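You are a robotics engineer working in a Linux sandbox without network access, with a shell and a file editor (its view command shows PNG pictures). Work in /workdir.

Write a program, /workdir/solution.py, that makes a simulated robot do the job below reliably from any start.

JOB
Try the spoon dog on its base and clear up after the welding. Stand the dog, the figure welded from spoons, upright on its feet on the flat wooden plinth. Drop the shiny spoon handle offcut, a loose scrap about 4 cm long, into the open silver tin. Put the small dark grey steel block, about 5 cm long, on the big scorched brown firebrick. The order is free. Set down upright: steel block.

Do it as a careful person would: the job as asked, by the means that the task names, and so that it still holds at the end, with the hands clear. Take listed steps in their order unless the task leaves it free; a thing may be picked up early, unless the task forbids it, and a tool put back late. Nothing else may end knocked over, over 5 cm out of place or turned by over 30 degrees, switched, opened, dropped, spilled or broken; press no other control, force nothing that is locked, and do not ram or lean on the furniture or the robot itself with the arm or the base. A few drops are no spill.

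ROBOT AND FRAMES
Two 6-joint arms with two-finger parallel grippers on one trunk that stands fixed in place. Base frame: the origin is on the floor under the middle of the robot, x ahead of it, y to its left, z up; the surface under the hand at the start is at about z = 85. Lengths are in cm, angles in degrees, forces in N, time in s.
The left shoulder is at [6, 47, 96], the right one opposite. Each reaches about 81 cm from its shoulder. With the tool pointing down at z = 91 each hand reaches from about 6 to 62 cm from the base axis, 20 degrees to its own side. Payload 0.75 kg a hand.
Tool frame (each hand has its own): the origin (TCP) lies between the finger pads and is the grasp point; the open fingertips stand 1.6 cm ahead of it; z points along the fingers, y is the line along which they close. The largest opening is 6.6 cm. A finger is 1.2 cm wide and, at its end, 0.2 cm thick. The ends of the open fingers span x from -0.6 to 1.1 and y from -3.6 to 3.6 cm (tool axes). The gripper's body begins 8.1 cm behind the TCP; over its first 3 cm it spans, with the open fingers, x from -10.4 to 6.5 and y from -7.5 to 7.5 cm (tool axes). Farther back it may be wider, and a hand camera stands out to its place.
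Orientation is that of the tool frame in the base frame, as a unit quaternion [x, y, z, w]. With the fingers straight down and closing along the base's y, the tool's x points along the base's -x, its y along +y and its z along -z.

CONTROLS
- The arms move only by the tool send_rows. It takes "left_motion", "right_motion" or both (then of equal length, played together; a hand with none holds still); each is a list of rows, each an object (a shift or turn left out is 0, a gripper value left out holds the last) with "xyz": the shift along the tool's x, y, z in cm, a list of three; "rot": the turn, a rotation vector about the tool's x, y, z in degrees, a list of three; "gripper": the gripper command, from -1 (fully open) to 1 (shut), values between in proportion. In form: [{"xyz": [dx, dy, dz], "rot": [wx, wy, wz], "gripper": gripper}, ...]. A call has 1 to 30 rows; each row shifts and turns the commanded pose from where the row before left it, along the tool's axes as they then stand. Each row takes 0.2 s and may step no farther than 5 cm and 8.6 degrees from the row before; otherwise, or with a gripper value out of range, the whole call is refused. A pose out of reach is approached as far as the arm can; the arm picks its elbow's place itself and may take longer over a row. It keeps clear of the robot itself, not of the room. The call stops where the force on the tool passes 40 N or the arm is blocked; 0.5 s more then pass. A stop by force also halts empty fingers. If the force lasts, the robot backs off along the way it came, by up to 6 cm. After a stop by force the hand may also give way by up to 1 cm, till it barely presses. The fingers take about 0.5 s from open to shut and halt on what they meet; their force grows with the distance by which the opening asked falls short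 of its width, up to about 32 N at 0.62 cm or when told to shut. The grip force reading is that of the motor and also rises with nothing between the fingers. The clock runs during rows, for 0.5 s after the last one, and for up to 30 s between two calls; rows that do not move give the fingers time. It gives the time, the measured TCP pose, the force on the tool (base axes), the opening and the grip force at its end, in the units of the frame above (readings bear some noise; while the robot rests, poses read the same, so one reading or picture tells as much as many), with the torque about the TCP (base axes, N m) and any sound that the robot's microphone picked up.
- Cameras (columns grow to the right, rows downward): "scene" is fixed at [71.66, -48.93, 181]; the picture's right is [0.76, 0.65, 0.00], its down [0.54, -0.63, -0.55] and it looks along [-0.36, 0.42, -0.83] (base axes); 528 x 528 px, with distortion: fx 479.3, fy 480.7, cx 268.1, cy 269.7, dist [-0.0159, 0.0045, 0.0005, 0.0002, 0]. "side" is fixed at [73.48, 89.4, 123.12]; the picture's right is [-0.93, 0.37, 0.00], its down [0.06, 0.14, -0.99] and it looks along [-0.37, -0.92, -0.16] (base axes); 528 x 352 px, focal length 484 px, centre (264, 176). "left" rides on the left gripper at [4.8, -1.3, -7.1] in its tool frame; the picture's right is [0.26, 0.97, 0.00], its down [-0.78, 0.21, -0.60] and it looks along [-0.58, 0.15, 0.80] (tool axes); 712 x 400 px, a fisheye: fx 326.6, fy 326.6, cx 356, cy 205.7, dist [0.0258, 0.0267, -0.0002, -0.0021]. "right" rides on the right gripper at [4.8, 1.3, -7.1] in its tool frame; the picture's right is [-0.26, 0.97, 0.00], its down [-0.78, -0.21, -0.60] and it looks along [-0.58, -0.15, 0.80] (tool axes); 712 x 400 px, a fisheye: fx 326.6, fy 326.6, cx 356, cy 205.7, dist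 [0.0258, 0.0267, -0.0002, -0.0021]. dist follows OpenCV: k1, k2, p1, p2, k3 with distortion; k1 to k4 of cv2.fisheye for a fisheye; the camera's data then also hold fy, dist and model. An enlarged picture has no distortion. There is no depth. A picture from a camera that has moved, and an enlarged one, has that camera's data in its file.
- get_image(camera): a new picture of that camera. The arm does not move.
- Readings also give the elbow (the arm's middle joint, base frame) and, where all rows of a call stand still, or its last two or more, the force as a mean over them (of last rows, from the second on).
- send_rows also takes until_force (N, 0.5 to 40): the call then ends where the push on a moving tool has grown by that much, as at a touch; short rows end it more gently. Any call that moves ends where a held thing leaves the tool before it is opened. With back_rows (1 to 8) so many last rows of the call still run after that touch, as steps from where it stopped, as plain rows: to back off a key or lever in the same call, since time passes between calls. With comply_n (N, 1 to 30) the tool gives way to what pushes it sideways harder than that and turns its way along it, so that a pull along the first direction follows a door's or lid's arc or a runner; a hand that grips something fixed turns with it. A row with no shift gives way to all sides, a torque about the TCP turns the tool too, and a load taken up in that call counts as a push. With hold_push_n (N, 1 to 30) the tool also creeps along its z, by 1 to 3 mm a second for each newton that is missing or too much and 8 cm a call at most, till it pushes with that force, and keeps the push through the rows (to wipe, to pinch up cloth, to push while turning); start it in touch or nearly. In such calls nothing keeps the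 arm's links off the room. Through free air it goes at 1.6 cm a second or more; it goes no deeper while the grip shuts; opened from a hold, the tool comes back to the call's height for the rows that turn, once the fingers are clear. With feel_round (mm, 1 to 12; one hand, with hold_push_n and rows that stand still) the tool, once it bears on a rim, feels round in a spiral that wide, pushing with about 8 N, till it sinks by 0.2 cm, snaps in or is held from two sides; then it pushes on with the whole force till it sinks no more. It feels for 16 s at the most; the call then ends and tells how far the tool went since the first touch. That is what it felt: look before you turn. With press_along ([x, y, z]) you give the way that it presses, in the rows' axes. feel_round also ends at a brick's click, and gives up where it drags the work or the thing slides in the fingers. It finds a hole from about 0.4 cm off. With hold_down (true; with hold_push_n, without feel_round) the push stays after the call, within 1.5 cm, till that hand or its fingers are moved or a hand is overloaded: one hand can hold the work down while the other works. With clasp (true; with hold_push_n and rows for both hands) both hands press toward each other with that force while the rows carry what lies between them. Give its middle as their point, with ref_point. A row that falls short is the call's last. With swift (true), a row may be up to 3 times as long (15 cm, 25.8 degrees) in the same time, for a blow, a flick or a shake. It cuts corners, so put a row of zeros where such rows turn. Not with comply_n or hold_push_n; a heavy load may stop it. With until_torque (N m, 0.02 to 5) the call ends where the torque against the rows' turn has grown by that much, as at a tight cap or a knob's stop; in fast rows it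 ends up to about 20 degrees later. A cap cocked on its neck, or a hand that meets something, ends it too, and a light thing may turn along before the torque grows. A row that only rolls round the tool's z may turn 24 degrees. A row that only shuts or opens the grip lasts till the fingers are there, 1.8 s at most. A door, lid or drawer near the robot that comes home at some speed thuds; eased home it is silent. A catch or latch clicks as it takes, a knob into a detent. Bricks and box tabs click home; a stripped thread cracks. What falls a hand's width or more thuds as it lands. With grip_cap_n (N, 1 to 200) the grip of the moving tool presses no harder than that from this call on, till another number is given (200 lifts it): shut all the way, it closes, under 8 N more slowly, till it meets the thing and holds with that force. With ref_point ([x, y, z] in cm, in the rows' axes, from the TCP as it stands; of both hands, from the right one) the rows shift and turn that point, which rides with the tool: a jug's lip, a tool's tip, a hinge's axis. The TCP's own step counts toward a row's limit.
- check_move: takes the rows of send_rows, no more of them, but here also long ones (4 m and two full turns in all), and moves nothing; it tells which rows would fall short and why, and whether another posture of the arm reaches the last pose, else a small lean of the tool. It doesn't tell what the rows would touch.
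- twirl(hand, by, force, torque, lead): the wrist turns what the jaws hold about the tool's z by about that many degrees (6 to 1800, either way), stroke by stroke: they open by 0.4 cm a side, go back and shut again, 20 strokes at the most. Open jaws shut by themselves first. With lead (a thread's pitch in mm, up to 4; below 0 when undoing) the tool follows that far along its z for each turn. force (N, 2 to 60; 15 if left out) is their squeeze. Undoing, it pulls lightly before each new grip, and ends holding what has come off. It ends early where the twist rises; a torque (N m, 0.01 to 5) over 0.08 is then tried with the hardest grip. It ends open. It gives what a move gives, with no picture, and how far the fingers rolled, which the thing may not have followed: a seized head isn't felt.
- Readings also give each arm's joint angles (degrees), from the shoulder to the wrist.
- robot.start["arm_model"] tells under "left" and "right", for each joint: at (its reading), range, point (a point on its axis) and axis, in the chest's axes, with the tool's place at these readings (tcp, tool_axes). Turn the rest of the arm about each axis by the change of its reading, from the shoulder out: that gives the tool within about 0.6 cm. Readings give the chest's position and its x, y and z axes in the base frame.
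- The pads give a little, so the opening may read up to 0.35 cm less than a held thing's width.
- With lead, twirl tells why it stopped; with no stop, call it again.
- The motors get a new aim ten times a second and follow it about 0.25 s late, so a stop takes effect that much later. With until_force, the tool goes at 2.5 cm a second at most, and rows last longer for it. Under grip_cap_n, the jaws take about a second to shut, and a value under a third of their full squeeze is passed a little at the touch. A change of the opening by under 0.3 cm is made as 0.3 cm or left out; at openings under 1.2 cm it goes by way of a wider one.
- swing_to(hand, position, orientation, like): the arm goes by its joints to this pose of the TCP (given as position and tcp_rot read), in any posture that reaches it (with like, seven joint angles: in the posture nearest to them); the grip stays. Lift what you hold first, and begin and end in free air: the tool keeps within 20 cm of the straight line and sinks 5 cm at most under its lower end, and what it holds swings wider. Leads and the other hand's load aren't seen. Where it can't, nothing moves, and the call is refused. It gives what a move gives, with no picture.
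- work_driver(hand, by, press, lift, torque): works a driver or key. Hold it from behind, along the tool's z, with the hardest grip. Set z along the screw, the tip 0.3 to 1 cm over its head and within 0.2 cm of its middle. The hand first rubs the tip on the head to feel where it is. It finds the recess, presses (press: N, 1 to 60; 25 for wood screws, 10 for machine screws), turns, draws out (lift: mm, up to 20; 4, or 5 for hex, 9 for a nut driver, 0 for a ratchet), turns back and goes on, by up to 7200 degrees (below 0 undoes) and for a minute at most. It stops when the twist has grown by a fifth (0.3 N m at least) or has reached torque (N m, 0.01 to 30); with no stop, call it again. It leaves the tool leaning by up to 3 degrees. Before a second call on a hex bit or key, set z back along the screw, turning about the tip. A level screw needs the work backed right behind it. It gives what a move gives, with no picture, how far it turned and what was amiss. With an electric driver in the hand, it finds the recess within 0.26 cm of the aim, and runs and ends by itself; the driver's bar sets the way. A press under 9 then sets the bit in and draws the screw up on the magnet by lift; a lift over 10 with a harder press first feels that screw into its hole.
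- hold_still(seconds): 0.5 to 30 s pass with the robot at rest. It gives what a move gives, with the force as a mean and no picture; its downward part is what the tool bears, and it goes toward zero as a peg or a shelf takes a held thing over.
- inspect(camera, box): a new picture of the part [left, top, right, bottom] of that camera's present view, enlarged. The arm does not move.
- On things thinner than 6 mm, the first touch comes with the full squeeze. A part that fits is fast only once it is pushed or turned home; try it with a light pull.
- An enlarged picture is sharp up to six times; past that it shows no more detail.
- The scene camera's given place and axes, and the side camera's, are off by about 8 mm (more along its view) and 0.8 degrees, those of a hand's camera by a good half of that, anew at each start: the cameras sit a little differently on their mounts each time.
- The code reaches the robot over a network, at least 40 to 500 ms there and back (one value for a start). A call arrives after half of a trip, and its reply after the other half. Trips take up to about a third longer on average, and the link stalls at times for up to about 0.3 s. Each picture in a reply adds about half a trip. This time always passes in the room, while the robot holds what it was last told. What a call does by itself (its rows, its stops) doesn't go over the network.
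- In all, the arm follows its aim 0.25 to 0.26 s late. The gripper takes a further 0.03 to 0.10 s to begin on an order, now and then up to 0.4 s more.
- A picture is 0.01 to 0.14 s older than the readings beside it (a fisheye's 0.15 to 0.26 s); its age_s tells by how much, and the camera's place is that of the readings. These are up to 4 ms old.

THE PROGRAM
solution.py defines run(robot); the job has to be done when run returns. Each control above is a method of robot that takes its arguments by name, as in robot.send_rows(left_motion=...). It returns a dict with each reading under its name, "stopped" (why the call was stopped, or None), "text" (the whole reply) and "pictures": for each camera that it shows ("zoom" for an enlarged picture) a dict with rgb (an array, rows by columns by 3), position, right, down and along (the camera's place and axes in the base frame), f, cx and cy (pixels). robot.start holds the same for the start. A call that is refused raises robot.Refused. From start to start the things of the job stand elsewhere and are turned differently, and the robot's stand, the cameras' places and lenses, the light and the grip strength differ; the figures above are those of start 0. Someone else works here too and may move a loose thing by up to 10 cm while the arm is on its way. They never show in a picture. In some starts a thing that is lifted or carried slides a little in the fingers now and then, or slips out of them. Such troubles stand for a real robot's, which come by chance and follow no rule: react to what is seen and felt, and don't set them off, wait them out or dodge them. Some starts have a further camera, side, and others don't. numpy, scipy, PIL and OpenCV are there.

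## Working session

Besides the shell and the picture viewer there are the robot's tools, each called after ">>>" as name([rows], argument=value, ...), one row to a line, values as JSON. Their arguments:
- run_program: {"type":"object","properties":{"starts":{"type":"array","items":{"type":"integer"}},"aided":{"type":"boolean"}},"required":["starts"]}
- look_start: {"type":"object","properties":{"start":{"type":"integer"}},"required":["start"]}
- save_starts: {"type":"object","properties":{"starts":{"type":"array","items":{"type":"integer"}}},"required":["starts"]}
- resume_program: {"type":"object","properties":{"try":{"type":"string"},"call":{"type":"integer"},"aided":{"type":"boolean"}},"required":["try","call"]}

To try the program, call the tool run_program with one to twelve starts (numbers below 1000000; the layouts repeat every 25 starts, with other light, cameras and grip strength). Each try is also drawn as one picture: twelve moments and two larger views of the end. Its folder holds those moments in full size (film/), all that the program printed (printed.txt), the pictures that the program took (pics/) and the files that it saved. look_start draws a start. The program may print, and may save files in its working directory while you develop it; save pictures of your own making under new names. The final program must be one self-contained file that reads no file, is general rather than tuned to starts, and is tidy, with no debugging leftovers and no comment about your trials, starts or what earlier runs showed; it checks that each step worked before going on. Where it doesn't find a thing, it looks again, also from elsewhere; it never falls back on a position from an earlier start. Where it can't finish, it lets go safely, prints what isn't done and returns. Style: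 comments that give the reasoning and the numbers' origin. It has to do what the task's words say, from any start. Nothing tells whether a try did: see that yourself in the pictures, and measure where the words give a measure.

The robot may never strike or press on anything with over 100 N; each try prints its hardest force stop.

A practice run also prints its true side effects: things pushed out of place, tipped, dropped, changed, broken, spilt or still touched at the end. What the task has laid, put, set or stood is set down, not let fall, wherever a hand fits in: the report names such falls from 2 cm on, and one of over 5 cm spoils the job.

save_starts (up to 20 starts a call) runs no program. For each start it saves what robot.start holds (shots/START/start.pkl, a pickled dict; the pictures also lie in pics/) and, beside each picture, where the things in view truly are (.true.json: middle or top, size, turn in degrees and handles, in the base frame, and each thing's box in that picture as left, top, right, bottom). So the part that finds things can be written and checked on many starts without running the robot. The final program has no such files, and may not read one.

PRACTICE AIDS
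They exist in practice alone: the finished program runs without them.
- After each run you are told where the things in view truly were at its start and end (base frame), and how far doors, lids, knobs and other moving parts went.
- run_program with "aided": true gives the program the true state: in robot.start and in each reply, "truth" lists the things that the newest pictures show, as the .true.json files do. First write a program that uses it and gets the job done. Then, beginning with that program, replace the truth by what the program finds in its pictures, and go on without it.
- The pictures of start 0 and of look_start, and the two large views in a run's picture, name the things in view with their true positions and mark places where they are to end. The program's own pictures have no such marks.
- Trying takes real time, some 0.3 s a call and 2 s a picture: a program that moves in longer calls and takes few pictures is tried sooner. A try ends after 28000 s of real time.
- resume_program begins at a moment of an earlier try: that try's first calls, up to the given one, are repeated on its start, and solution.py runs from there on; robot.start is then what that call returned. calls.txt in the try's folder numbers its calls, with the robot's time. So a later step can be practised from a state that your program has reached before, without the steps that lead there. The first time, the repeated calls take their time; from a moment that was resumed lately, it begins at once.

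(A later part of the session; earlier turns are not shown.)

```bash
cd /workdir && cat src/d_arm.py
```

```text
# ---------------------------------------------------------------------- arms
# Link lengths and the elbow's set-off are those of robot.start["arm_model"].

UPPER_ARM, FOREARM, HAND, SET_OFF = 30.58, 30.0, 20.0, 11.23
FULL_GAP = 6.6
TOOL_AXES = np.column_stack([-Z, Y, X])  # the tool's axes in those of the last link
DOWN = np.column_stack([-X, Y, -Z])


def forward(shoulder, q):
    """Tool pose, and a point on and the axis of each joint, at the angles q (degrees)."""
    swing = turn(Z, q[0])
    elbow = shoulder + swing @ turn(Y, q[1] + SET_OFF) @ Z * UPPER_ARM
    fore = swing @ turn(Y, q[1] + q[2] - 90)
    wrist = elbow + fore[:, 0] * FOREARM
    rolled = fore @ turn(X, q[3])
    last = rolled @ turn(Y, q[4]) @ turn(X, q[5])
    points = np.array([shoulder, shoulder, elbow, wrist, wrist, wrist])
    axes = np.array([Z, swing[:, 1], swing[:, 1], fore[:, 0], rolled[:, 1], last[:, 0]])
    return pose(wrist + last[:, 0] * HAND, last @ TOOL_AXES), points, axes


def joint_angles(shoulder, T):
    """The elbow-up posture for a tool pose, or for many; out of reach, the arm is left straight."""
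    d = T[..., :3, 3] - HAND * T[..., :3, 2] - shoulder
    span = np.linalg.norm(d, axis=-1)
    upper, fore = (np.arccos(np.clip((a * a + span * span - b * b) / (2 * a * span), -1, 1))
                   for a, b in ((UPPER_ARM, FOREARM), (FOREARM, UPPER_ARM)))
    swing, lean = np.arctan2(d[..., 1], d[..., 0]), np.arccos(d[..., 2] / span)
    side = np.stack([-np.sin(swing), np.cos(swing), 0 * swing], -1)
    ahead = np.sin(lean + fore)[..., None] * np.cross(side, Z) + np.cos(lean + fore)[..., None] * Z
    M = np.stack([ahead, side, np.cross(ahead, side)], -2) @ T[..., :3, :3] @ TOOL_AXES.T
    q = [swing, lean - upper, upper + fore, np.arctan2(M[..., 1, 0], -M[..., 2, 0]),
         np.arccos(M[..., 0, 0].clip(-1, 1)), np.arctan2(M[..., 0, 1], M[..., 0, 2])]
    return np.degrees(np.stack(q, -1)) + [0, -SET_OFF, SET_OFF, 0, 0, 0]


def joint_twists(shoulder, q):
    """Columns: the tool's twist per radian of each joint."""
    T, points, axes = forward(shoulder, q)
    return np.hstack([np.cross(axes, T[:3, 3] - points), axes]).T


def pointing(azimuth, tilt):
    """Tool axes: fingers down, swung out toward the azimuth by tilt, closing level."""
    return turn(Z, azimuth) @ turn(Y, -tilt) @ DOWN


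class Arm:
    """One arm, moved in the room's frame.

    The tool lies off its readings much as if each joint were read a few degrees wrong.
    Each hand picture that matches the bench measures that error; the offsets of the
    joints, and of the arm's foot in the room, are fitted to those measurements, with most
    weight on the ones made in a like posture.
    """

    OFFSETS = np.r_[np.radians([1.5, 2, 2, 3, 3, 3]), 1.8, 1.8, 0.4]  # their likely size
    # The joints' ranges less 7 degrees or more. Under 32 degrees the elbow is nearly straight, and
    # under 15 the wrist's two rolls line up and would have to spin.
    LOWEST, HIGHEST = np.array([(-115, 115), (-70, 62), (32, 160), (-160, 160), (15, 119), (-166, 166)]).T
    # Degrees by which each joint stays behind its order, fitted to small moves to and fro and
    # cut by a tenth against overshoot. The shoulder's share, and its sag, grow per cm of reach.
    STICK = np.array([0.1, 0.23, 0.34, 0.12, 0.2, 0.15])
    STICK_MORE, SAG = np.outer([0.0145, 0.033], np.eye(6)[1])

    def __init__(self, robot, side):
        self.robot, self.side, self.sign = robot, side, 1 if side == "left" else -1
        self.shoulder = np.array([6.0, 47.0 * self.sign, 96.0])
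        self.foot, self.bias = self.shoulder, np.zeros(6)  # the shoulder in the room's frame; the joints' offsets
        self.home = pose((24, 47 * self.sign, 114), DOWN)
        self.measured = []
        self.ways = np.zeros(6)  # the sense in which each joint last moved
        self.note(robot.start)
        self.order, self.bearing = self.read, None  # bearing: where the tool would be if nothing held it up
        self.mount = self.find_mount(View(robot.start["pictures"][side]))

    def note(self, reply):
        self.read = pose(reply[self.side + "_position"],
                         Rotation.from_quat(reply[self.side + "_tcp_rot"]).as_matrix())
        self.gap, self.squeeze = reply[self.side + "_finger_gap"], reply[self.side + "_grip_force"]

    def find_mount(self, view):
        """The camera's pose in the tool frame. It sits up to 1 cm off; the fingers show how."""
        x, told = np.zeros(6), inverse(self.read) @ view.frame
        for reach, finest in ((1.0, 0.2), (0.4, 0.025)):
            x = fit_edges(lambda x: [(view.at(twisted(told, x)), finger_edges(self.gap))],
                          x, [0.4] * 3 + [0.008] * 3, reach, finest)
        return twisted(told, x)

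    def error(self, read):
        """The twist from a read pose to the true one, its covariance, and the fitted offsets."""
        q = joint_angles(self.shoulder, read)
        H, b = np.diag(self.OFFSETS ** -2.0), np.zeros(9)
        for then, A, twist, doubt in self.measured:
            # Play and sag: a fifth of a degree a joint on the spot, more in other postures.
            loose = np.radians(0.2 + 0.012 * np.linalg.norm(q - then)) * A[:, :6]
            weighted = np.linalg.solve(doubt + loose @ loose.T + 1e-3 * A[:, 6:] @ A[:, 6:].T, A).T
            H, b = H + weighted @ A, b + weighted @ twist
        A, offsets = self.slopes(q), np.linalg.solve(H, b)
        return A @ offsets, A @ np.linalg.solve(H, A.T), offsets

    def slopes(self, q):
        return np.hstack([joint_twists(self.shoulder, q), np.eye(6, 3)])

    @property
    def tool(self):
        return twisted(self.read, self.error(self.read)[0])

    def reading_for(self, T):
        read = T
        for _ in range(3):
            read = twisted(T, -self.error(read)[0])
        return read

    def posture(self, T):
        return joint_angles(self.foot, T)

    def slack(self, T):
        """Degrees left to the nearest joint limit at the tool pose (or poses) T."""
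        q = self.posture(T) - self.bias
        return np.minimum(q - self.LOWEST, self.HIGHEST - q).min(-1)

    def send(self, rows, **options):
        """Play the rows. Two still rows at the end let the arm, 0.25 s late, come to rest."""
        rows = rows + [{}, {}]
        for first in range(0, len(rows), 30):
            reply = self.robot.send_rows(**{self.side + "_motion": rows[first:first + 30]}, **options)
            self.note(reply)
            self.reply = reply
            if reply["stopped"] or "out of reach" in reply["text"]:
                return False
        return True

    def aim(self, q):
        """The pose to order so that the joints, moving their present ways, stop at the angles q."""
        reach = np.hypot(*(forward(self.shoulder, q)[1][3] - self.shoulder)[:2])
        return forward(self.shoulder, q + self.ways * (self.STICK + reach * self.STICK_MORE) - reach * self.SAG)[0]

    def steps(self, order):
        """The rows that take the ordered pose on to a new one."""
        rows = []
        for step in line(self.order, order, 4.9, 8.4):
            twist, self.order = twist_between(np.eye(4), inverse(self.order) @ step), step
            rows.append({"xyz": twist[:3].tolist(), "rot": np.degrees(twist[3:]).tolist()})
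        return rows

    def follow(self, poses, pace=3.0):
        """Move through the poses at pace cm a row. False if the arm was stopped.

        Rows are steps of the ordered pose. In free air that is ahead of the tool by what the
        joints stick and sag; while the tool bears on something it has to be remembered.
        """
        read, rows = self.bearing if self.bearing is not None else self.read, []
        q = joint_angles(self.shoulder, read)
        self.order, self.bearing = self.aim(q), None
        for T in poses:
            for read in line(read, self.reading_for(T), pace, min(7.0, 2.5 * pace)):
                q, before = joint_angles(self.shoulder, read).clip(self.LOWEST - 6, self.HIGHEST + 6), q
                self.ways = np.clip(self.ways + (q - before) / 0.04, -1, 1)
                rows += self.steps(self.aim(q))
        return self.send(rows)

    def move(self, T, within=0.3, pace=2.0, tries=4):
        """Go straight to T, and on by what friction in the joints leaves over."""
        for _ in range(tries):
            if not self.follow([T], pace):
                return False
            distance, angle = apart(self.tool, T)
            if distance < within and angle < 8 * within:
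                break
        return True

    def press(self, T, force):
        """Go to T, and sink on from there until the tool bears on something with that force.

        Friction swamps the force readings, but the soft joints are a spring: 14 N a cm at
        45 cm from the shoulder, stiffer nearer in. So the force shows as staying behind.
        """
        depth = max(0.3, force / 14 * (np.hypot(*(T[:3, 3] - self.foot)[:2]) / 45) ** 2)
        for _ in range(3):
            self.follow([shifted(T, -depth * Z)], 0.15)
            self.bearing = self.reading_for(shifted(T, -depth * Z))
            short = self.tool[2, 3] - T[2, 3]
            if short > -0.25 * depth:
                break
            T = shifted(T, short * Z)

    def relax(self):
        """Stop pressing: order the pose that the tool has. Friction then keeps the joints still."""
        self.ways, self.bearing = np.zeros(6), None
        self.send(self.steps(self.aim(joint_angles(self.shoulder, self.read))))

    def open_to(self, gap):
        self.send([{"gripper": float(np.clip(1 - 2 * gap / FULL_GAP, -1, 1))}, {}])

    def shut(self):
        """Shut in one go: orders in small steps leave the grip slack."""
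        self.send([{"gripper": 1}, {}])

    @property
    def holding(self):
        """Empty fingers shut to 0; the thinnest thing, the dog's back, leaves 0.2 cm."""
        return self.gap > 0.1 and self.squeeze > 8

    def look(self, bench):
        """A hand picture, placed in the room."""
        view = View(self.robot.get_image(camera=self.side)["pictures"][self.side]).at(self.mount)
        view = view.without(finger_parts(self.gap), margin=5)
        rows, columns = np.indices(view.open.shape)
        view.open[np.hypot(columns - view.centre[0], rows - view.centre[1]) > 365] = 0  # the lens's dark corners
        twist, doubt, _ = self.error(self.read)
        tool = twisted(self.read, twist)
        found = bench.locate(view, self.mount, tool, doubt + np.diag([0.4] * 3 + [0.02] * 3) ** 2)
        self.debug = tool, found
        if found:
            tool, doubt = found
            q = joint_angles(self.shoulder, self.read)
            self.measured.append((q, self.slopes(q), twist_between(self.read, tool), doubt))
            offsets = self.error(self.read)[2]
            self.foot, self.bias = self.shoulder + offsets[6:], np.degrees(offsets[:6])
        return view.at(tool @ self.mount)
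```

```bash
cd /workdir && cat src/e_room.py
```

```text
# ---------------------------------------------------------------------- room


class Trouble(Exception):
    """A step did not work; the text says what was seen or felt."""


CUBE = np.array(list(product((0, 1), repeat=3)))
# The gripper's body as boxes in the tool frame: finger rail, wrist, motor and camera.
BOXES = np.array([(-3.5, -7.5, -11.5, 3.2, 7.5, -8.1), (-3.5, -3.5, -23.5, 3.5, 3.5, -8.1),
                  (-10.5, -2.5, -14, -3, 2.5, -8.1), (3, -3, -10.5, 6.5, 3, -6.4)])
BODY = BOXES[:, None, :3] + CUBE * (BOXES[:, 3:] - BOXES[:, :3])[:, None]
FINGER_FACES = [ConvexHull(part).equations for part in finger_parts(0)[1::2]]
LINK_RADIUS = 4.5
TURRET, TURRET_TOP = 12.0, 106.0  # an arm's foot and turret are 11 cm round and end a little over the shoulder
CEILING = 140.0  # for the wrist; the bench lamp's head hangs at about 145
LIFT = 1.5  # a thing is carried this high over where it is taken and set down


class Room:
    """The arms, the bench and where the things were last seen."""

    def __init__(self, robot):
        self.robot = robot
        self.arms = [Arm(robot, side) for side in ("left", "right")]
        self.overview = View(robot.start["pictures"]["scene"])
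        self.correction = np.eye(4)  # of the fixed camera's pose
        self.bench = None
        self.at = {}
        self.first = []  # the fixed camera's tiles before anything was touched
        self.upset = None  # a thing that was lost from sight or hand, and may lie any way up

    # ---- seeing

    def robot_parts(self):
        parts = []
        for arm in self.arms:
            tool = arm.tool
            parts += [apply(tool, part) for part in list(BODY) + finger_parts(arm.gap)]
            joints = forward(arm.foot, arm.posture(tool))[1][1:4]
            parts += [np.vstack([p + (2 * CUBE - 1) * 3.5 for p in pair]) for pair in zip(joints, joints[1:])]
        return parts

    def enlarged(self, box):
        view = View(self.robot.inspect(camera="scene", box=[int(b) for b in box])["pictures"]["zoom"])
        return view.at(self.correction @ view.frame).without(self.robot_parts(), margin=6)

    def tiles(self):
        """The bench within the arms' reach, through the fixed camera, about three times enlarged."""
        uv = self.overview.project(filled(rectangle(55, 110) + [50, 0], BENCH, 4))
        size = np.array(self.overview.open.shape[::-1])
        boxes = [np.r_[low, low + 0.36 * size] for low in 0.32 * size * np.indices((3, 3)).reshape(2, -1).T]
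        return [self.enlarged(b) for b in boxes if ((uv > b[:2] + 10) & (uv < b[2:] - 10)).all(1).sum() > 3]

    def changes(self, tiles):
        """The parts of the tiles that look otherwise than at first. Grain makes under 4 %, a thing 30 %."""
        views = [copy.copy(tile) for tile in tiles]
        for view, first in zip(views, self.first):
            change = cv2.GaussianBlur(view.tone - first.tone, (0, 0), 1.5)
            changed = np.linalg.norm(change - np.median(change, (0, 1)), axis=-1) > 0.15
            view.open = view.open & cv2.dilate(changed * view.open * first.open, np.ones((21, 21)))
        return views

    def close_up(self, point, radius):
        camera = self.overview.at(self.correction @ self.overview.frame)
        size = np.array(camera.open.shape[::-1])
        half = min(radius * camera.focal[0] / np.linalg.norm(point - camera.eye), size.min() / 2)
        middle = np.clip(camera.project(point), half, size - half)
        return self.enlarged(np.r_[middle - half, middle + half])

    def parts(self, shapes):
        return [apply(self.at[shape], part) for shape in shapes if shape in self.at for part in shape.parts]

    def top(self, shape):
        return apply(self.at[shape], shape.outermost)[:, 2].max()

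    def floor(self, shape):
        """The height of what a thing lies on."""
        levels = np.unique(self.ground(self.bench.grid[::20, ::20], shape))
        return levels[np.abs(levels - apply(self.at[shape], shape.outermost)[:, 2].min()).argmin()]

    def ground(self, points, shape=None):
        """The height at which a shape would rest at these points."""
        z = self.bench.height(points)
        for slab in (PLINTH, BRICK):
            if slab in self.at and shape not in (PLINTH, BRICK, TIN):
                z = np.where(depth_in(self.parts([slab])[0], points) > 0, self.top(slab), z)
        return z

    def unhidden(self, views, shape, floor, near):
        """The views less what is tall enough, and near enough to the camera, to hide this thing."""
        taller = self.parts(other for other in self.at
                            if other is not shape and self.top(other) > floor + shape.height - 0.5)
        clear = []
        for view in views:
            far = np.inf if near is None else np.linalg.norm(near[:3, 3] - view.eye) + shape.radius
            sight = view.frame[:3, 2] if near is None else near[:3, 3] - view.eye
            clear.append(view.without(part for part in taller if ((part - view.eye) @ sight > 0).all()
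                                      and np.linalg.norm(part - view.eye, axis=1).min() < far))
        return clear

    def seek(self, shape, views, near=None, within=13.0, floors=None, among=()):
        """Find a shape in the views, near a pose or anywhere, and note it. True if it is there.

        With among, only places that one of these views shows come into question.
        """
        spots = self.bench.grid[5::10, 5::10].reshape(-1, 3)
        if near is not None:
            spots = spots[np.hypot(*(spots - near[:3, 3])[:, :2].T) < within]
        elif shape is not TIN:  # the others belong on the plate; farther off lie things much like them
            spots = spots[depth_in(self.bench.corners, spots) > -8]
        spots = np.c_[spots[:, :2], self.ground(spots, shape)]
        last = shape.rests[0] if near is None else shape.rest(near)
        matches = []
        for floor in floors or np.unique(spots[:, 2]):
            here = spots[np.abs(spots[:, 2] - floor) < 0.3]
            for other in self.at:  # two things cannot stand in one place
                if other not in (shape, DOG) and self.top(other) > floor + 0.5 > self.floor(other):
                    here = here[depth_in(self.parts([other])[0], here) < -0.25 * shape.radius]
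            if among and len(here):
                here = here[np.any([view.shows(view.project(here + shape.height / 2 * Z))
                                    for view in self.unhidden(among, shape, floor, None)], 0)]
            clear = self.unhidden(views, shape, floor, near)
            for rest in shape.rests if shape is self.upset else [last]:
                frame, look = rest
                count = 6 + len(here) // 60 if shape.small else 5
                guesses = search(look, clear, floor, here, count) if len(here) else []
                if near is not None and rest is last:
                    guesses += [T for T in [near @ inverse(frame)] if abs(T[2, 3] - floor) < 0.6]
                # A fallen thing has several rests a few degrees apart.
                spread = (1, 1, 0.03, 1e-3, 1e-3, 0.2) if look is shape else (1, 1, 0.1, 0.04, 0.04, 0.2)
                matches += [(score(look, clear, T), T @ frame)
                            for T in (settle(look, clear, guess, spread) for guess in guesses)]
        self.debug = sorted(matches, key=lambda match: -match[0])
        believed = []
        for value, T in matches:
            # It takes less to believe that a thing is where it was, or turned as it was.
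            T = T if near is None else facing(shape, T, near)
            still = near is not None and not displaced(shape, near, T)
            alike = near is not None and shape is not self.upset and (shape is TIN or apart(near, T)[1] < 25)
            if value >= (0.55 if still else 0.8 if among else 1) * shape.enough:
                believed.append((value + 0.2 * (int(still) + alike) * shape.enough, T))
        if believed:
            self.at[shape] = max(believed, key=lambda match: match[0])[1]
        return bool(believed)

    def review(self, shapes, views):
        """Look again for those of the things whose places are in view; returns whether each is there."""
        seen = {}
        for shape in sorted(shapes, key=lambda shape: -shape.radius):  # the big ones hide the others
            T, floor = self.at[shape], self.floor(shape)
            # A level outline tells little where it is seen from under 25 degrees above.
            steep = [view for view in views
                     if shape is DOG or unit(view.eye - np.r_[T[:2, 3], self.top(shape)])[2] > 0.42]
            shown = [view.shows(view.project(apply(T, shape.edges[:, :3]))).mean()
                     for view in self.unhidden(steep, shape, floor, T)]
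            if max(shown, default=0) > 0.3:
                seen[shape] = self.seek(shape, steep, T, floors=[floor])
        return seen

    def find_plate(self, views):
        """Find the plate, and by its known height and level correct the fixed camera."""
        anywhere = filled(rectangle(45, 120) + [42, 0], PLATE_TOP, 1.0)
        plinth = search(PLINTH, views, PLATE_TOP, anywhere, 1)[0]
        clear = [view.without([apply(plinth, PLINTH.parts[0])]) for view in views]
        # The holes repeat along the plate; that it carries the plinth tells which is which.
        spots = anywhere[depth_in(PLATE_CORNERS + plinth[:2, 3], anywhere) > 1.5]
        holes = PLATE.edges[np.hypot(*(np.abs(PLATE.edges[:, None, :2] - HOLES)).T).min(0) < 0.9]
        matches = []
        for guess in search(PLATE, clear, PLATE_TOP, spots, 4):
            def corrected(x):
                change = twisted(guess, np.r_[0, 0, x[:3], 0]) @ inverse(guess)
                return change, twisted(guess, np.r_[x[3:5], 0, 0, 0, x[5]])

            def scene(x, edges):
                change, plate = corrected(x)
                return [(view.at(change @ view.frame), carried(plate, edges)) for view in clear]

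            spread = [1.5, 0.015, 0.015, 2, 2, 0.05]
            x = fit_edges(lambda x: scene(x, np.vstack([holes, PLATE.edges[::3]])), np.zeros(6), spread, 1.2, 0.15)
            x = fit_edges(lambda x: scene(x, np.vstack([holes, PLATE.edges[::6]])), x, spread, 0.5)
            change, plate = corrected(x)
            matches.append((score(PLATE, [view.at(change @ view.frame) for view in clear], plate), change, plate))
        best, change, plate = max(matches, key=lambda match: match[0])
        self.debug = sorted(matches, key=lambda match: -match[0])
        if best < PLATE.enough:
            return None
        self.correction, self.bench = change @ self.correction, Bench(plate)
        self.first = [view.at(change @ view.frame) for view in views]
        return list(self.first)

    # ---- keeping clear

    def obstacles(self, but=None):
        """Points of what the robot must not touch, in three sets: the dog, the tin, and the rest."""
        # The earth clamp bites the plate's rear left corner, its lever rising away from it.
        # Beside the plate stand bent spoons up to 12 cm tall; before it, nothing over 5 cm.
        clamp = [(x, y, min(1.8 + 0.3 * (y - 26.6), 6)) for x in (-13.4, -11.6) for y in np.arange(26.6, 46, 1.0)]
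        beside = [(x, side * y, 10.5) for x in range(-12, 20, 4) for y in range(40, 64, 4) for side in (-1, 1)]
        before = apply(self.bench.plate, [(x, y, 3) for x in range(20, 48, 4) for y in range(-52, 56, 4)])
        for shape in {BLOCK, OFFCUT} & set(self.at):  # where one of these has fallen, it lies in the open
            before = before[np.linalg.norm(before - self.at[shape][:3, 3], axis=1) > 12]
        bodies = {shape: apply(T, shape.body) for shape, T in self.at.items() if shape is not but}
        dog, tin = (bodies.pop(shape, np.zeros((1, 3))) for shape in (DOG, TIN))
        return dog, tin, np.vstack([apply(self.bench.plate, clamp + beside), before, *bodies.values()])

    def clearance(self, arm, T, gap, point_sets):
        """The arm's least distance from each set of points; all but the fingers count 1 cm fatter."""
        elbow, wrist = forward(arm.foot, arm.posture(T))[1][2:4]
        least = []
        for points in point_sets:
            p = (points - T[:3, 3]) @ T[:3, :3]
            p = p[np.linalg.norm(p + 9 * Z, axis=1) < 22]
            out = np.maximum(BOXES[:, :3] - p[:, None], p[:, None] - BOXES[:, 3:])
            distances = [(np.linalg.norm(out.clip(0), axis=-1) + out.max(-1).clip(None, 0)).min(initial=9) - 1]
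            p[:, 1] = np.abs(p[:, 1]) - gap / 2
            distances += [(p @ planes[:, :3].T + planes[:, 3]).max(1).min(initial=9) for planes in FINGER_FACES]
            along = ((points - elbow) @ (wrist - elbow) / FOREARM ** 2).clip(0, 1)
            off_forearm = np.linalg.norm(points - elbow - along[:, None] * (wrist - elbow), axis=1).min()
            least.append(min(distances + [off_forearm - LINK_RADIUS - 1]))
        # With the last set count the plate, the lamp, and the arm's own turret.
        corners = np.vstack([apply(T, BODY).reshape(-1, 3), wrist - LINK_RADIUS * Z])
        off_turret = np.maximum(np.hypot(*(corners - arm.foot)[:, :2].T) - TURRET, corners[:, 2] - TURRET_TOP).min()
        least[-1] = min(least[-1], corners[:, 2].min() - PLATE_TOP - 1, CEILING - wrist[2], off_turret)
        return np.array(least)

    def hazards(self, arm, T, gap, held, grip):
        """For many tool poses: the distances from the three sets of obstacles, and a load's risk."""
        wrist, q = T[:, :3, 3] - HAND * T[:, :3, 2], np.radians(arm.posture(T) + [0, SET_OFF, 0, 0, 0, 0]).T
        elbow = arm.foot + UPPER_ARM * np.c_[np.sin(q[1]) * np.cos(q[0]), np.sin(q[1]) * np.sin(q[0]), np.cos(q[1])]
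        balls = hand_balls(gap)
        if held:  # a load may pass 1 cm closer than the hand, for it is carried slowly
            load = apply(inverse(grip), held.outermost)
            balls = np.vstack([np.c_[load, np.full(len(load), -1)], balls])
        hand = balls[:, :3] @ T[:, :3, :3].transpose(0, 2, 1) + T[:, None, :3, 3]
        centres = np.hstack([hand, np.linspace(wrist, elbow, 8, axis=1)])
        radii = np.r_[balls[:, 3], np.full(8, LINK_RADIUS + 1)]
        dog, tin, low = (nearness(points, centres, r).min(1)
                         for points, r in zip(self.obstacles(held), (radii.clip(0), radii.clip(0), radii)))
        above = centres[..., 2] - self.ground(centres)
        off_turret = np.maximum(np.linalg.norm((hand - arm.foot)[..., :2], axis=-1) - TURRET, hand[..., 2] - TURRET_TOP)
        low = np.minimum.reduce([low, (above - radii).min(1), CEILING - wrist[:, 2], (off_turret - balls[:, 3] + 3).min(1)])
        if not held:
            return (dog, tin, low), 0
        # What slips tumbles the farther the higher it falls, and must not go over the bench's edge.
        fall, inside = above[:, :len(load)].min(1), centres[:, :len(load), 0].mean(1) - self.bench.rear
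        return (dog, tin, low), 0.4 * fall + 2 * (3 + 0.7 * fall - inside).clip(0)

    def route(self, arm, A, B, gap, held=None, grip=None):
        """The cost and the poses of the safest way from A to B; infinity and None if there is none.

        The ways tried are a few spines, each bent sideways and up over a lattice. The soft arm
        strays by up to 2.5 cm, so it keeps about twice that from the dog and the tin where it can.
        """
        if held:
            feet = apply(A @ inverse(grip), held.outermost)
            A = shifted(A, max(0, LIFT - (feet[:, 2] - self.ground(feet)).min()) * Z)
        found = [(np.inf, None)]
        for spine in spines(arm, A, B, level=held in (DOG, BLOCK)):
            nodes, ends = lattice(arm, spine)
            T = nodes.reshape(-1, 4, 4)
            usable = np.flatnonzero(arm.slack(T) > min(*arm.slack(T[ends]), 0) - 4)
            rooms, danger = self.hazards(arm, T[usable], gap, held, grip)
            away = np.linalg.norm(T[usable, None, :3, 3] - T[ends, :3, 3], axis=-1)
            for room, wanted, weight in zip(rooms, (6, 4.5, 3.2), (40, 24, 16)):
                # Near the two ends the way may be as tight as they are.
                least = np.minimum(1.5, (room[np.searchsorted(usable, ends)] - 0.5 + 0.2 * away).min(1))
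                danger = danger + np.where(room < least, np.inf, weight * (1 - room / wanted).clip(0) ** 2)
            risk = np.full(len(T), np.inf)
            risk[usable] = danger
            found.append(cheapest_path(arm, nodes, risk, ends))
        self.debug = [round(f[0]) if f[1] else None for f in found[1:]]
        return cheapest(found)[0]

    def travel(self, arm, B, held=None, grip=None):
        """Go to B by a clear way, with the other arm out of it; slowly with a load. False if stopped."""
        if B is not arm.home:
            self.park(other for other in self.arms if other is not arm)
        _, way = self.route(arm, arm.tool, B, arm.gap, held, grip)
        if way is None:
            raise Trouble(f"the {arm.side} arm has no clear way")
        return arm.follow(way, 1.5 if held else 3.0)

    def go(self, arm, B):
        """Take an empty hand to B; after a stop the way is planned anew."""
        if not any(self.travel(arm, B) for _ in range(2)):
            raise Trouble(f"the {arm.side} arm is stopped on its way")

    def park(self, arms):
        for arm in arms:
            if apart(arm.tool, arm.home)[0] > 6:
                self.go(arm, arm.home)


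def displaced(shape, A, B):
    """Whether two places of a thing differ by more than its finding can be off."""
    return np.linalg.norm(apply(A, shape.middle) - apply(B, shape.middle)) > 1.2


def facing(shape, T, earlier):
    """T or, for a thing that looks the same either way, T turned end for end if that is likelier."""
    frame = shape.rest(T).frame
    both = [T] if shape in (DOG, BRICK) else [T, T @ inverse(frame) @ pose(axes=turn(Z, 180)) @ frame]
    if shape is BLOCK and lean(T) > 45 > lean(earlier):  # it has toppled, and so its top leads
        return max(both, key=lambda U: U[:3, 2] @ (apply(U, shape.middle) - earlier[:3, 3]))
    return max(both, key=lambda U: U[:3, 0] @ earlier[:3, 0])


def cheapest(options):
    return sorted(options, key=lambda option: option[0])


def hand_balls(gap):
    """The hand as balls (x, y, z, radius) in the tool frame, about 1 cm fatter than it is."""
    balls = [(0.4 + 0.08 * z, side * (gap / 2 + 0.5 - 0.25 * z), z, 1.3 - 0.33 * z)
             for z in (1.2, 0, -1.5, -3.3, -5.8) for side in (-1, 1)]
    for low, high in BOXES.reshape(-1, 2, 3):
        counts = np.ceil((high - low) / 3.9).astype(int)
        cell = (high - low) / counts
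        balls += [(*(low + cell * (np.array(index) + 0.5)), np.linalg.norm(cell) / 2) for index in np.ndindex(*counts)]
    return np.array(balls)


def nearness(points, centres, radii):
    """The balls' distances from the nearest of the points, or 6 where that is more."""
    distances = np.full(centres.shape[:-1], np.inf)
    near = centres[..., 2] - radii < points[:, 2].max() + 6
    distances[near] = cKDTree(points).query(centres[near], distance_upper_bound=6 + radii.max())[0]
    return np.minimum(distances - radii, 6)


def spines(arm, A, B, level):
    """Plain ways from A to B: straight, turning early, evenly or late; or by the joints."""
    distance, angle = apart(A, B)
    twist, (first, last) = twist_between(A, B), arm.posture(np.array([A, B]))
    for start, share in ((0, 1), (0, 0.5), (0.5, 0.5)) if angle > 30 else ((0, 1),):
        s = np.linspace(0, 1, 2 + int(max(distance / 2.5, angle / share / 9)))
        turned = ((s - start) / share).clip(0, 1)
        yield np.array([twisted(A, np.r_[a * twist[:3], b * twist[3:]]) for a, b in zip(s, turned)])
    if not level and distance + angle > 20:
        count = 2 + int(max(distance / 2.5, np.abs(last - first).max() / 7))
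        yield np.array([A] + [forward(arm.foot, q)[0] for q in np.linspace(first, last, count)[1:-1]] + [B])


def lattice(arm, spine):
    """The spine's poses at several offsets to its side and heights, and the indices of its ends."""
    (A, B), offsets = spine[[0, -1], :3, 3], np.arange(-15, 15.1, 2.5)
    heights = min(A[2], B[2]) + np.r_[0:6, 6:18:2, 18:40:3]
    heights = np.sort(np.r_[heights[(heights < 124) & (np.abs(heights - max(A[2], B[2])) > 0.4)], max(A[2], B[2])])
    nodes = np.tile(spine[:, None, None], (1, len(offsets), len(heights), 1, 1))
    nodes[..., :3, 3] += offsets[:, None, None] * unit(np.cross(B - A, Z))
    nodes[..., 2, 3] = heights
    nodes = reachable(arm, nodes)
    ends = [(k, len(offsets) // 2, np.abs(heights - spine[k, 2, 3]).argmin()) for k in (0, len(spine) - 1)]
    for end in ends:
        nodes[end] = spine[end[0]]
    return nodes, np.ravel_multi_index(np.transpose(ends), nodes.shape[:3])


def cheapest_path(arm, nodes, risk, ends):
    """The cost and the poses of the way through a lattice on which length times risk is least."""
    T = nodes.reshape(-1, 4, 4)
    q, index = arm.posture(T), np.pad(np.arange(len(T)).reshape(nodes.shape[:3]), 1, constant_values=-1)
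    pairs = np.vstack([np.c_[index.ravel(), np.roll(index, step, (0, 1, 2)).ravel()]
                       for step in product((0, -1), (-1, 0, 1), (-1, 0, 1)) if any(step)])
    i, j = pairs[(pairs >= 0).all(1) & np.isfinite(risk[pairs]).all(1)].T
    turning = np.abs(q[i] - q[j]).max(1)
    length = np.hypot(np.linalg.norm(T[i, :3, 3] - T[j, :3, 3], axis=1), turning / 5) + 0.01
    calm = turning < 18  # or the wrist would have to spin
    graph = csr_matrix(((length * (1 + (risk[i] + risk[j]) / 2))[calm], (i[calm], j[calm])), (len(T), len(T)))
    costs, before = dijkstra(graph, indices=ends[0], return_predecessors=True)
    if np.isinf(costs[ends[1]]):
        return np.inf, None
    path = [ends[1]]
    while path[0] != ends[0]:
        path.insert(0, before[path[0]])
    way = T[path]
    way[1:-1, :3, 3] = (way[:-2, :3, 3] + 4 * way[1:-1, :3, 3] + way[2:, :3, 3]) / 6  # round the corners
    return costs[ends[1]], list(way)


def reachable(arm, T):
    """The tool pose (or poses) T, drawn level toward the shoulder as far as leaves the elbow bent."""
    wrist = T[..., :3, 3] - HAND * T[..., :3, 2] - arm.foot
    excess = np.linalg.norm(wrist[..., :2], axis=-1) - np.sqrt(np.maximum(59.5 ** 2 - wrist[..., 2] ** 2, 1))
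    T = T.copy()
    T[..., :3, 3] -= np.maximum(excess, 0)[..., None] * unit(wrist * [1, 1, 0])
    return T
```

```bash
cd /workdir && cat src/g_job.py
```

```text
# ----------------------------------------------------------------------- job

PINCH = np.array([0.4, 0, 0.9])  # the middle of the pads, in the tool frame
REARING = 9.0  # degrees by which the dog is tipped back to be set down on its heels


class Lost(Trouble):
    def __init__(self, shape):
        super().__init__(f"the {shape.name} is not where it should be")
        self.shape = shape


def pitch(T):
    """Degrees by which a shape's front end hangs down."""
    return -np.degrees(np.arcsin(T[2, 0]))


def pitched(T, about, degrees):
    """The pose T, turned nose down about one of its own points."""
    return T @ pose(about) @ pose(axes=turn(Y, degrees)) @ pose(-np.asarray(about))


class Job:
    def __init__(self, robot):
        self.room = Room(robot)
        self.binned = False
        self.failed = {shape: [] for shape in BASES}

    # ---- finding

    def survey(self):
        room = self.room
        for arm in room.arms:  # out of the fixed camera's way, well above everything
            arm.follow([arm.home], 4)
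        for swing in (0, 30, -30):
            for arm in room.arms if swing else ():
                arm.follow([pose(arm.shoulder, turn(Z, swing * arm.sign)) @ shifted(arm.home, -arm.shoulder)], 4)
            views = room.find_plate(room.tiles())
            if views:
                break
        else:
            raise Trouble("the welding plate is not in sight")
        for shape, floor in ((TIN, BENCH), (DOG, PLATE_TOP), (PLINTH, PLATE_TOP), (BRICK, PLATE_TOP)):
            room.seek(shape, views, floors=[floor])
        room.bench.draw([view.without(room.parts(room.at)) for view in views])
        for arm, T in self.lookouts()[:2]:
            room.go(arm, T)
            views.append(arm.look(room.bench))
        for shape in (BLOCK, OFFCUT):
            room.seek(shape, views, floors=[PLATE_TOP])

    def lookouts(self):
        """Hand poses above everything from which to look over the bench, the most useful first."""
        middle = self.room.bench.plate[:3, 3]
        spots = [(-12, -10, 0, 0), (-12, 16, 0, 0), (-16, 4, 0, 0), (-10, 28, -40, 0), (-10, -22, 40, 0),
                 (0, 14, 0, 15), (0, -10, 0, 15), (12, 16, 0, 30), (12, -12, 0, 30)]
        found = []
        for k, (x, y, azimuth, tilt) in enumerate(spots):
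            arm = self.room.arms[1 - k if k < 2 else int(middle[1] + y < 0)]
            found.append((arm, reachable(arm, pose(middle + (x, y, 26), pointing(azimuth, tilt)))))
        return found

    def find(self, shape):
        """Look for a thing from one place after another.

        Much on the bench looks like a small thing from afar. So one is sought first where
        the fixed camera's picture has changed, then round where it was, then all over.
        """
        room = self.room
        last = room.at.get(shape)
        room.park(room.arms)
        tiles = room.tiles()
        room.review([other for other in room.at if other is not shape], tiles)
        changes = room.changes(tiles) if shape.small and last is not None else ()
        room.upset = None if last is None else shape
        if room.seek(shape, tiles, last, 30, among=changes) and not shape.small:
            return
        lookouts = self.lookouts()
        if shape in room.at:  # a hand camera sees best what lies some 10 cm ahead of the fingers
            lookouts.sort(key=lambda one: np.hypot(*(one[1][:2, 3] + (10, 0) - room.at[shape][:2, 3])))
        for k, (arm, T) in enumerate(lookouts[:3] + lookouts):
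            if k == 3 and shape.small:
                last, changes, room.upset = None, (), None
            if room.route(arm, arm.tool, T, arm.gap)[1]:
                room.go(arm, T)
                views = tiles + [arm.look(room.bench)]
                if room.seek(shape, views, last, 30, among=changes) or changes and room.seek(shape, views, last, 10):
                    return
        room.at.pop(shape, None)
        raise Trouble(f"the {shape.name} is nowhere to be seen")

    def views(self, arm, radius=24):
        """What the hand sees, and the fixed camera round the fingers."""
        hand = arm.look(self.room.bench)
        return [self.room.close_up(arm.tool[:3, 3] - 3 * Z, radius), hand]

    def moved(self, since):
        """The things, of those given with their earlier poses, that someone has moved."""
        return [shape for shape, T in since.items() if displaced(shape, T, self.room.at[shape])
                or shape.rest(T) is not shape.rest(self.room.at[shape])]

    def in_fingers(self, arm, shape, views):
        """Find a thing that is between the fingers; it may have slid or swung there."""
        T = self.room.at[shape]
        pinch = apply(inverse(T) @ arm.tool, PINCH)
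        guesses = [pitched(T @ pose(slide), pinch, angle) for angle in range(-42, 43, 3)
                   for slide in (0 * X, X, -X, -0.5 * Z)]
        guesses += [pitched(T, (shape.soles[:, 0].max(), 0, 0), angle) for angle in range(3, 45, 3)]
        guesses = sorted(guesses, key=lambda guess: -score(shape, views, guess))[:3] + [T]
        fits = [settle(shape, views, guess, (0.5, 0.5, 0.5, 0.06, 0.06, 0.06)) for guess in guesses]
        best, T = max(((score(shape, views, fit) + 0.1 * shape.enough * (fit is fits[-1]), fit) for fit in fits),
                      key=lambda match: match[0])
        self.debug = best, self.room.at[shape]
        if best > 0.7 * shape.enough:
            self.room.at[shape] = T
        return best > 0.7 * shape.enough

    # ---- handling

    def take(self, shape, leg):
        """Come up to the thing in stages, looking at each, and pinch it."""
        room, (arm, hold, _, _) = self.room, leg
        planned = dict(room.at)
        arm.open_to(hold.opening)
        room.go(arm, reachable(arm, backed(room.at[shape] @ hold.grip, 7)))
        for stage, distance in enumerate((3, 0, 0, 0, 0)):
            # Close up, the fingers may hide it.
            if not room.review(room.at if stage < 2 else [shape], self.views(arm)).get(shape, stage > 0):
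                raise Lost(shape)
            room.upset = None
            for other in self.moved(planned):
                raise Trouble(f"the {other.name} is not where it was")
            aim = backed(room.at[shape] @ hold.grip, distance)
            if stage >= 2 and (np.abs((inverse(arm.tool) @ aim)[:3, 3]) < (0.4, 0.3, 0.25)).all():
                break
            if not arm.move(aim, 0.3 if distance else 0.18, 0.7):
                raise Trouble(f"the hand was stopped near the {shape.name}")
        arm.shut()
        if not arm.holding:
            raise Trouble(f"the fingers closed past the {shape.name}")

    def under(self, shape):
        """Where a thing that is in the air would lie if it came straight down."""
        T = self.room.at[shape]
        return shape.resting(T, self.room.ground(apply(T, shape.soles.mean(0)), shape))

    def grip(self, shape, arm):
        return inverse(self.room.at[shape]) @ arm.tool

    def with_load(self, shape, arm, move, *args):
        """Make a move with a thing in the hand, and keep track of the thing."""
        grip = self.grip(shape, arm)
        result = move(*args)
        self.room.at[shape] = arm.tool @ inverse(grip)
        # The dog's back can slide in behind the pads, where shut fingers still carry it.
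        if not arm.holding and not (shape is DOG and self.in_fingers(arm, DOG, self.views(arm))):
            self.room.at[shape] = self.under(shape)
            raise Lost(shape)
        return result

    def carry(self, shape, leg):
        """Bring the thing over the end of its leg, and return that leg as it then is."""
        room, arm, base, stops = self.room, leg.arm, BASES[shape], 0
        for _ in range(8):
            others = {other: T for other, T in room.at.items() if other is not shape}
            aim = self.over_end(shape, leg)
            arrived = self.with_load(shape, arm, room.travel, arm, aim, shape, self.grip(shape, arm))
            stops += not arrived
            if stops == 3:
                raise Trouble(f"the {arm.side} arm is stopped on its way with the {shape.name}")
            views = self.views(arm)
            self.in_fingers(arm, shape, views)
            if not room.review(others, views).get(base) and arrived and leg.last:
                if not room.seek(base, [room.close_up(others[base][:3, 3], 32)], others[base]):
                    raise Lost(base)
            aim = self.over_end(shape, leg)
            lowest = aim if shape is OFFCUT and leg.last else shifted(aim, -LIFT * Z)
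            cramped = room.clearance(arm, lowest, arm.gap, room.obstacles(but=shape)).min() < -0.7
            if self.moved(others) or cramped or arm.slack(aim) < -2:
                leg = Planner(room, shape, holder=(arm, leg.hold._replace(grip=self.grip(shape, arm)))).leg()
            elif arrived and apart(arm.tool, aim)[0] < 1 and apart(arm.tool, aim)[1] < 4:
                return leg
        raise Trouble(f"the {shape.name} does not stay still in the fingers")

    def over_end(self, shape, leg):
        """The tool's pose before it lets go or lowers the thing, for the grip as it now is."""
        if shape is OFFCUT and leg.last:
            return leg.target
        place, grip = leg.target @ inverse(leg.hold.grip), self.grip(shape, leg.arm)
        if shape is DOG and lean(place) < 5:
            reared = pitched(place, apply(grip, PINCH), -REARING)
            place = shifted(reared, (place[2, 3] - apply(reared, DOG.soles)[:, 2].min()) * Z)
        return shifted(place @ grip, LIFT * Z)

    def drop(self, arm):
        """Let the offcut fall into the tin."""
        room = self.room
        if depth_in(room.parts([TIN])[0], room.parts([OFFCUT])[0]).min() < 0.5:
            raise Trouble("the offcut is not over the tin's mouth")
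        arm.open_to(3)
        if self.in_fingers(arm, OFFCUT, self.views(arm)):
            arm.open_to(FULL_GAP)
        del room.at[OFFCUT]
        self.binned = True

    def set_down(self, shape, leg):
        """Stand the thing on what is under it, and let go once it rests there."""
        room, arm = self.room, leg.arm
        rest = shifted(self.over_end(shape, leg), -LIFT * Z)
        if shape is DOG and lean(room.at[DOG]) < 20:
            self.with_load(shape, arm, arm.move, shifted(rest, 0.4 * Z), 0.2, 0.3, 2)
            self.let_down(arm)
        else:
            self.with_load(shape, arm, arm.move, shifted(rest, 0.8 * Z), 0.25, 0.4, 2)
            self.with_load(shape, arm, arm.press, rest, 4)
            arm.relax()
        arm.open_to(leg.hold.opening)
        room.at[shape] = self.under(shape)

    def let_down(self, arm):
        """Ease the dog from its heels onto its soles.

        Its weight is so near its toes that the least rocking throws it on its nose. So the
        fingers open while it still rears; it lies on the lower one, which then sinks slowly.
        """
        room, gap = self.room, 2.0
        arm.open_to(gap)
        room.at[DOG] = pitched(shifted(room.at[DOG], -0.4 * Z), (DOG.soles[:, 0].min(), 0, 0), 3)
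        for _ in range(3):
            self.in_fingers(arm, DOG, self.views(arm))
            T = room.at[DOG]
            back = apply(T, DOG_PINCH)[2] - (DOG_PINCH[0] - DOG.soles[:, 0].min()) * T[2, 0]
            sink = apply(arm.tool, PINCH)[2] - back
            if sink < 0.4 and abs(pitch(T)) < 1.5:
                return
            arm.follow([shifted(arm.tool, -np.clip(sink, 0.3, 2) * Z)], 0.05)
            room.at[DOG] = pitched(T, DOG_PINCH, -pitch(T))
            room.at[DOG][2, 3] = back - DOG_PINCH[2]

    def withdraw(self, arm):
        arm.follow([reachable(arm, backed(arm.tool, distance)) for distance in (3, 7)], 1.0)

    def done(self, shape):
        if shape is OFFCUT:
            return self.binned
        room, base = self.room, BASES[shape]
        if shape not in room.at or base not in room.at:
            return False
        T, corners = room.at[shape], room.parts([base])[0]
        return (abs(T[2, 3] - room.top(base)) < 0.5 and lean(T) < 5
                and stands_on(corners, shape, T, 0.1) and depth_in(corners, T[:3, 3]) > 2.5)

    def put_back(self, shape, leg, origin):
        """Take the tool back to its origin and leave the thing there or, with no way there, where it is."""
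        arm, hold = leg.arm, leg.hold._replace(grip=self.grip(shape, leg.arm))

        def grounded(T):
            corners = apply(T @ inverse(hold.grip), shape.outermost)
            return Leg(arm, hold, shifted(T, -(corners[:, 2] - self.room.ground(corners)).min() * Z), False)

        try:
            leg = self.carry(shape, grounded(origin))
        except Trouble:
            leg = grounded(arm.tool)
        if arm.holding:
            self.leave(shape, leg)

    def leave(self, shape, leg):
        if shape is OFFCUT and leg.last:
            self.drop(leg.arm)
        else:
            self.set_down(shape, leg)

    def shift(self, shape, leg):
        """Take the thing, carry it and leave it; whatever happens, the hand ends open and drawn back."""
        room, arm = self.room, leg.arm
        origin = None
        try:
            self.take(shape, leg)
            origin = arm.tool
            self.leave(shape, self.carry(shape, leg))
        except Trouble:
            if origin is not None and arm.holding:
                self.put_back(shape, leg, origin)
            raise
        finally:
            arm.open_to(max(arm.gap, leg.hold.opening))
            self.withdraw(arm)
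        if shape in room.at and not room.review([shape], self.views(arm)).get(shape):
            raise Lost(shape)

    def deliver(self, shape):
        room = self.room
        for _ in range(6):
            for needed in (BASES[shape], shape):
                if needed not in room.at and not self.done(shape):
                    self.find(needed)
            if self.done(shape):
                return
            try:
                leg = Planner(room, shape, self.failed[shape]).leg()
            except Trouble:  # it may not lie where it is thought to
                self.find(shape)
                leg = Planner(room, shape, self.failed[shape]).leg()
            try:
                self.shift(shape, leg)
            except Trouble as trouble:
                print(trouble)
                self.failed[shape].append(leg)
                if isinstance(trouble, Lost):
                    self.find(trouble.shape)

    def order(self):
        """The things still to do, in the order that plans best: each may be in another's way."""
        plans = {}

        def rehearsal(order):
            room, total, shifts = copy.copy(self.room), 0, set()
            room.at = dict(room.at)
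            for k, shape in enumerate(order):
                key = shape, frozenset(shifts)
                if key not in plans:
                    known = shape in room.at and BASES[shape] in room.at
                    plans[key] = Planner(room, shape).plan() if known else (np.inf, None)
                cost, legs = plans[key]
                total += cost if legs else 100 - k
                if legs:
                    shifts.add(shape)
                    room.at[shape] = legs[-1].target @ inverse(legs[-1].hold.grip)
                    if shape is OFFCUT:
                        del room.at[shape]
            return total

        return min(permutations(shape for shape in BASES if not self.done(shape)), key=rehearsal)

    def check(self):
        """With the hands clear, look once more at what has been set down."""
        room = self.room
        room.park(room.arms)
        seen = room.review(room.at, room.tiles())
        for shape in (DOG, BLOCK):
            if not seen.get(shape) and self.done(shape):
                self.find(shape)
        room.park(room.arms)


def run(robot):
    job = Job(robot)
    try:
        job.survey()
        for _ in range(2):  # what cannot be done at first may be once the rest is out of the way
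            for shape in job.order():
                try:
                    job.deliver(shape)
                except Trouble as trouble:
                    print(trouble)
            job.check()
            if all(job.done(shape) for shape in BASES):
                break
    except Trouble as trouble:
        print(trouble)
    for shape, base in BASES.items():
        print(f"{shape.name} to the {base.name}: {'done' if job.done(shape) else 'NOT done'}")
```

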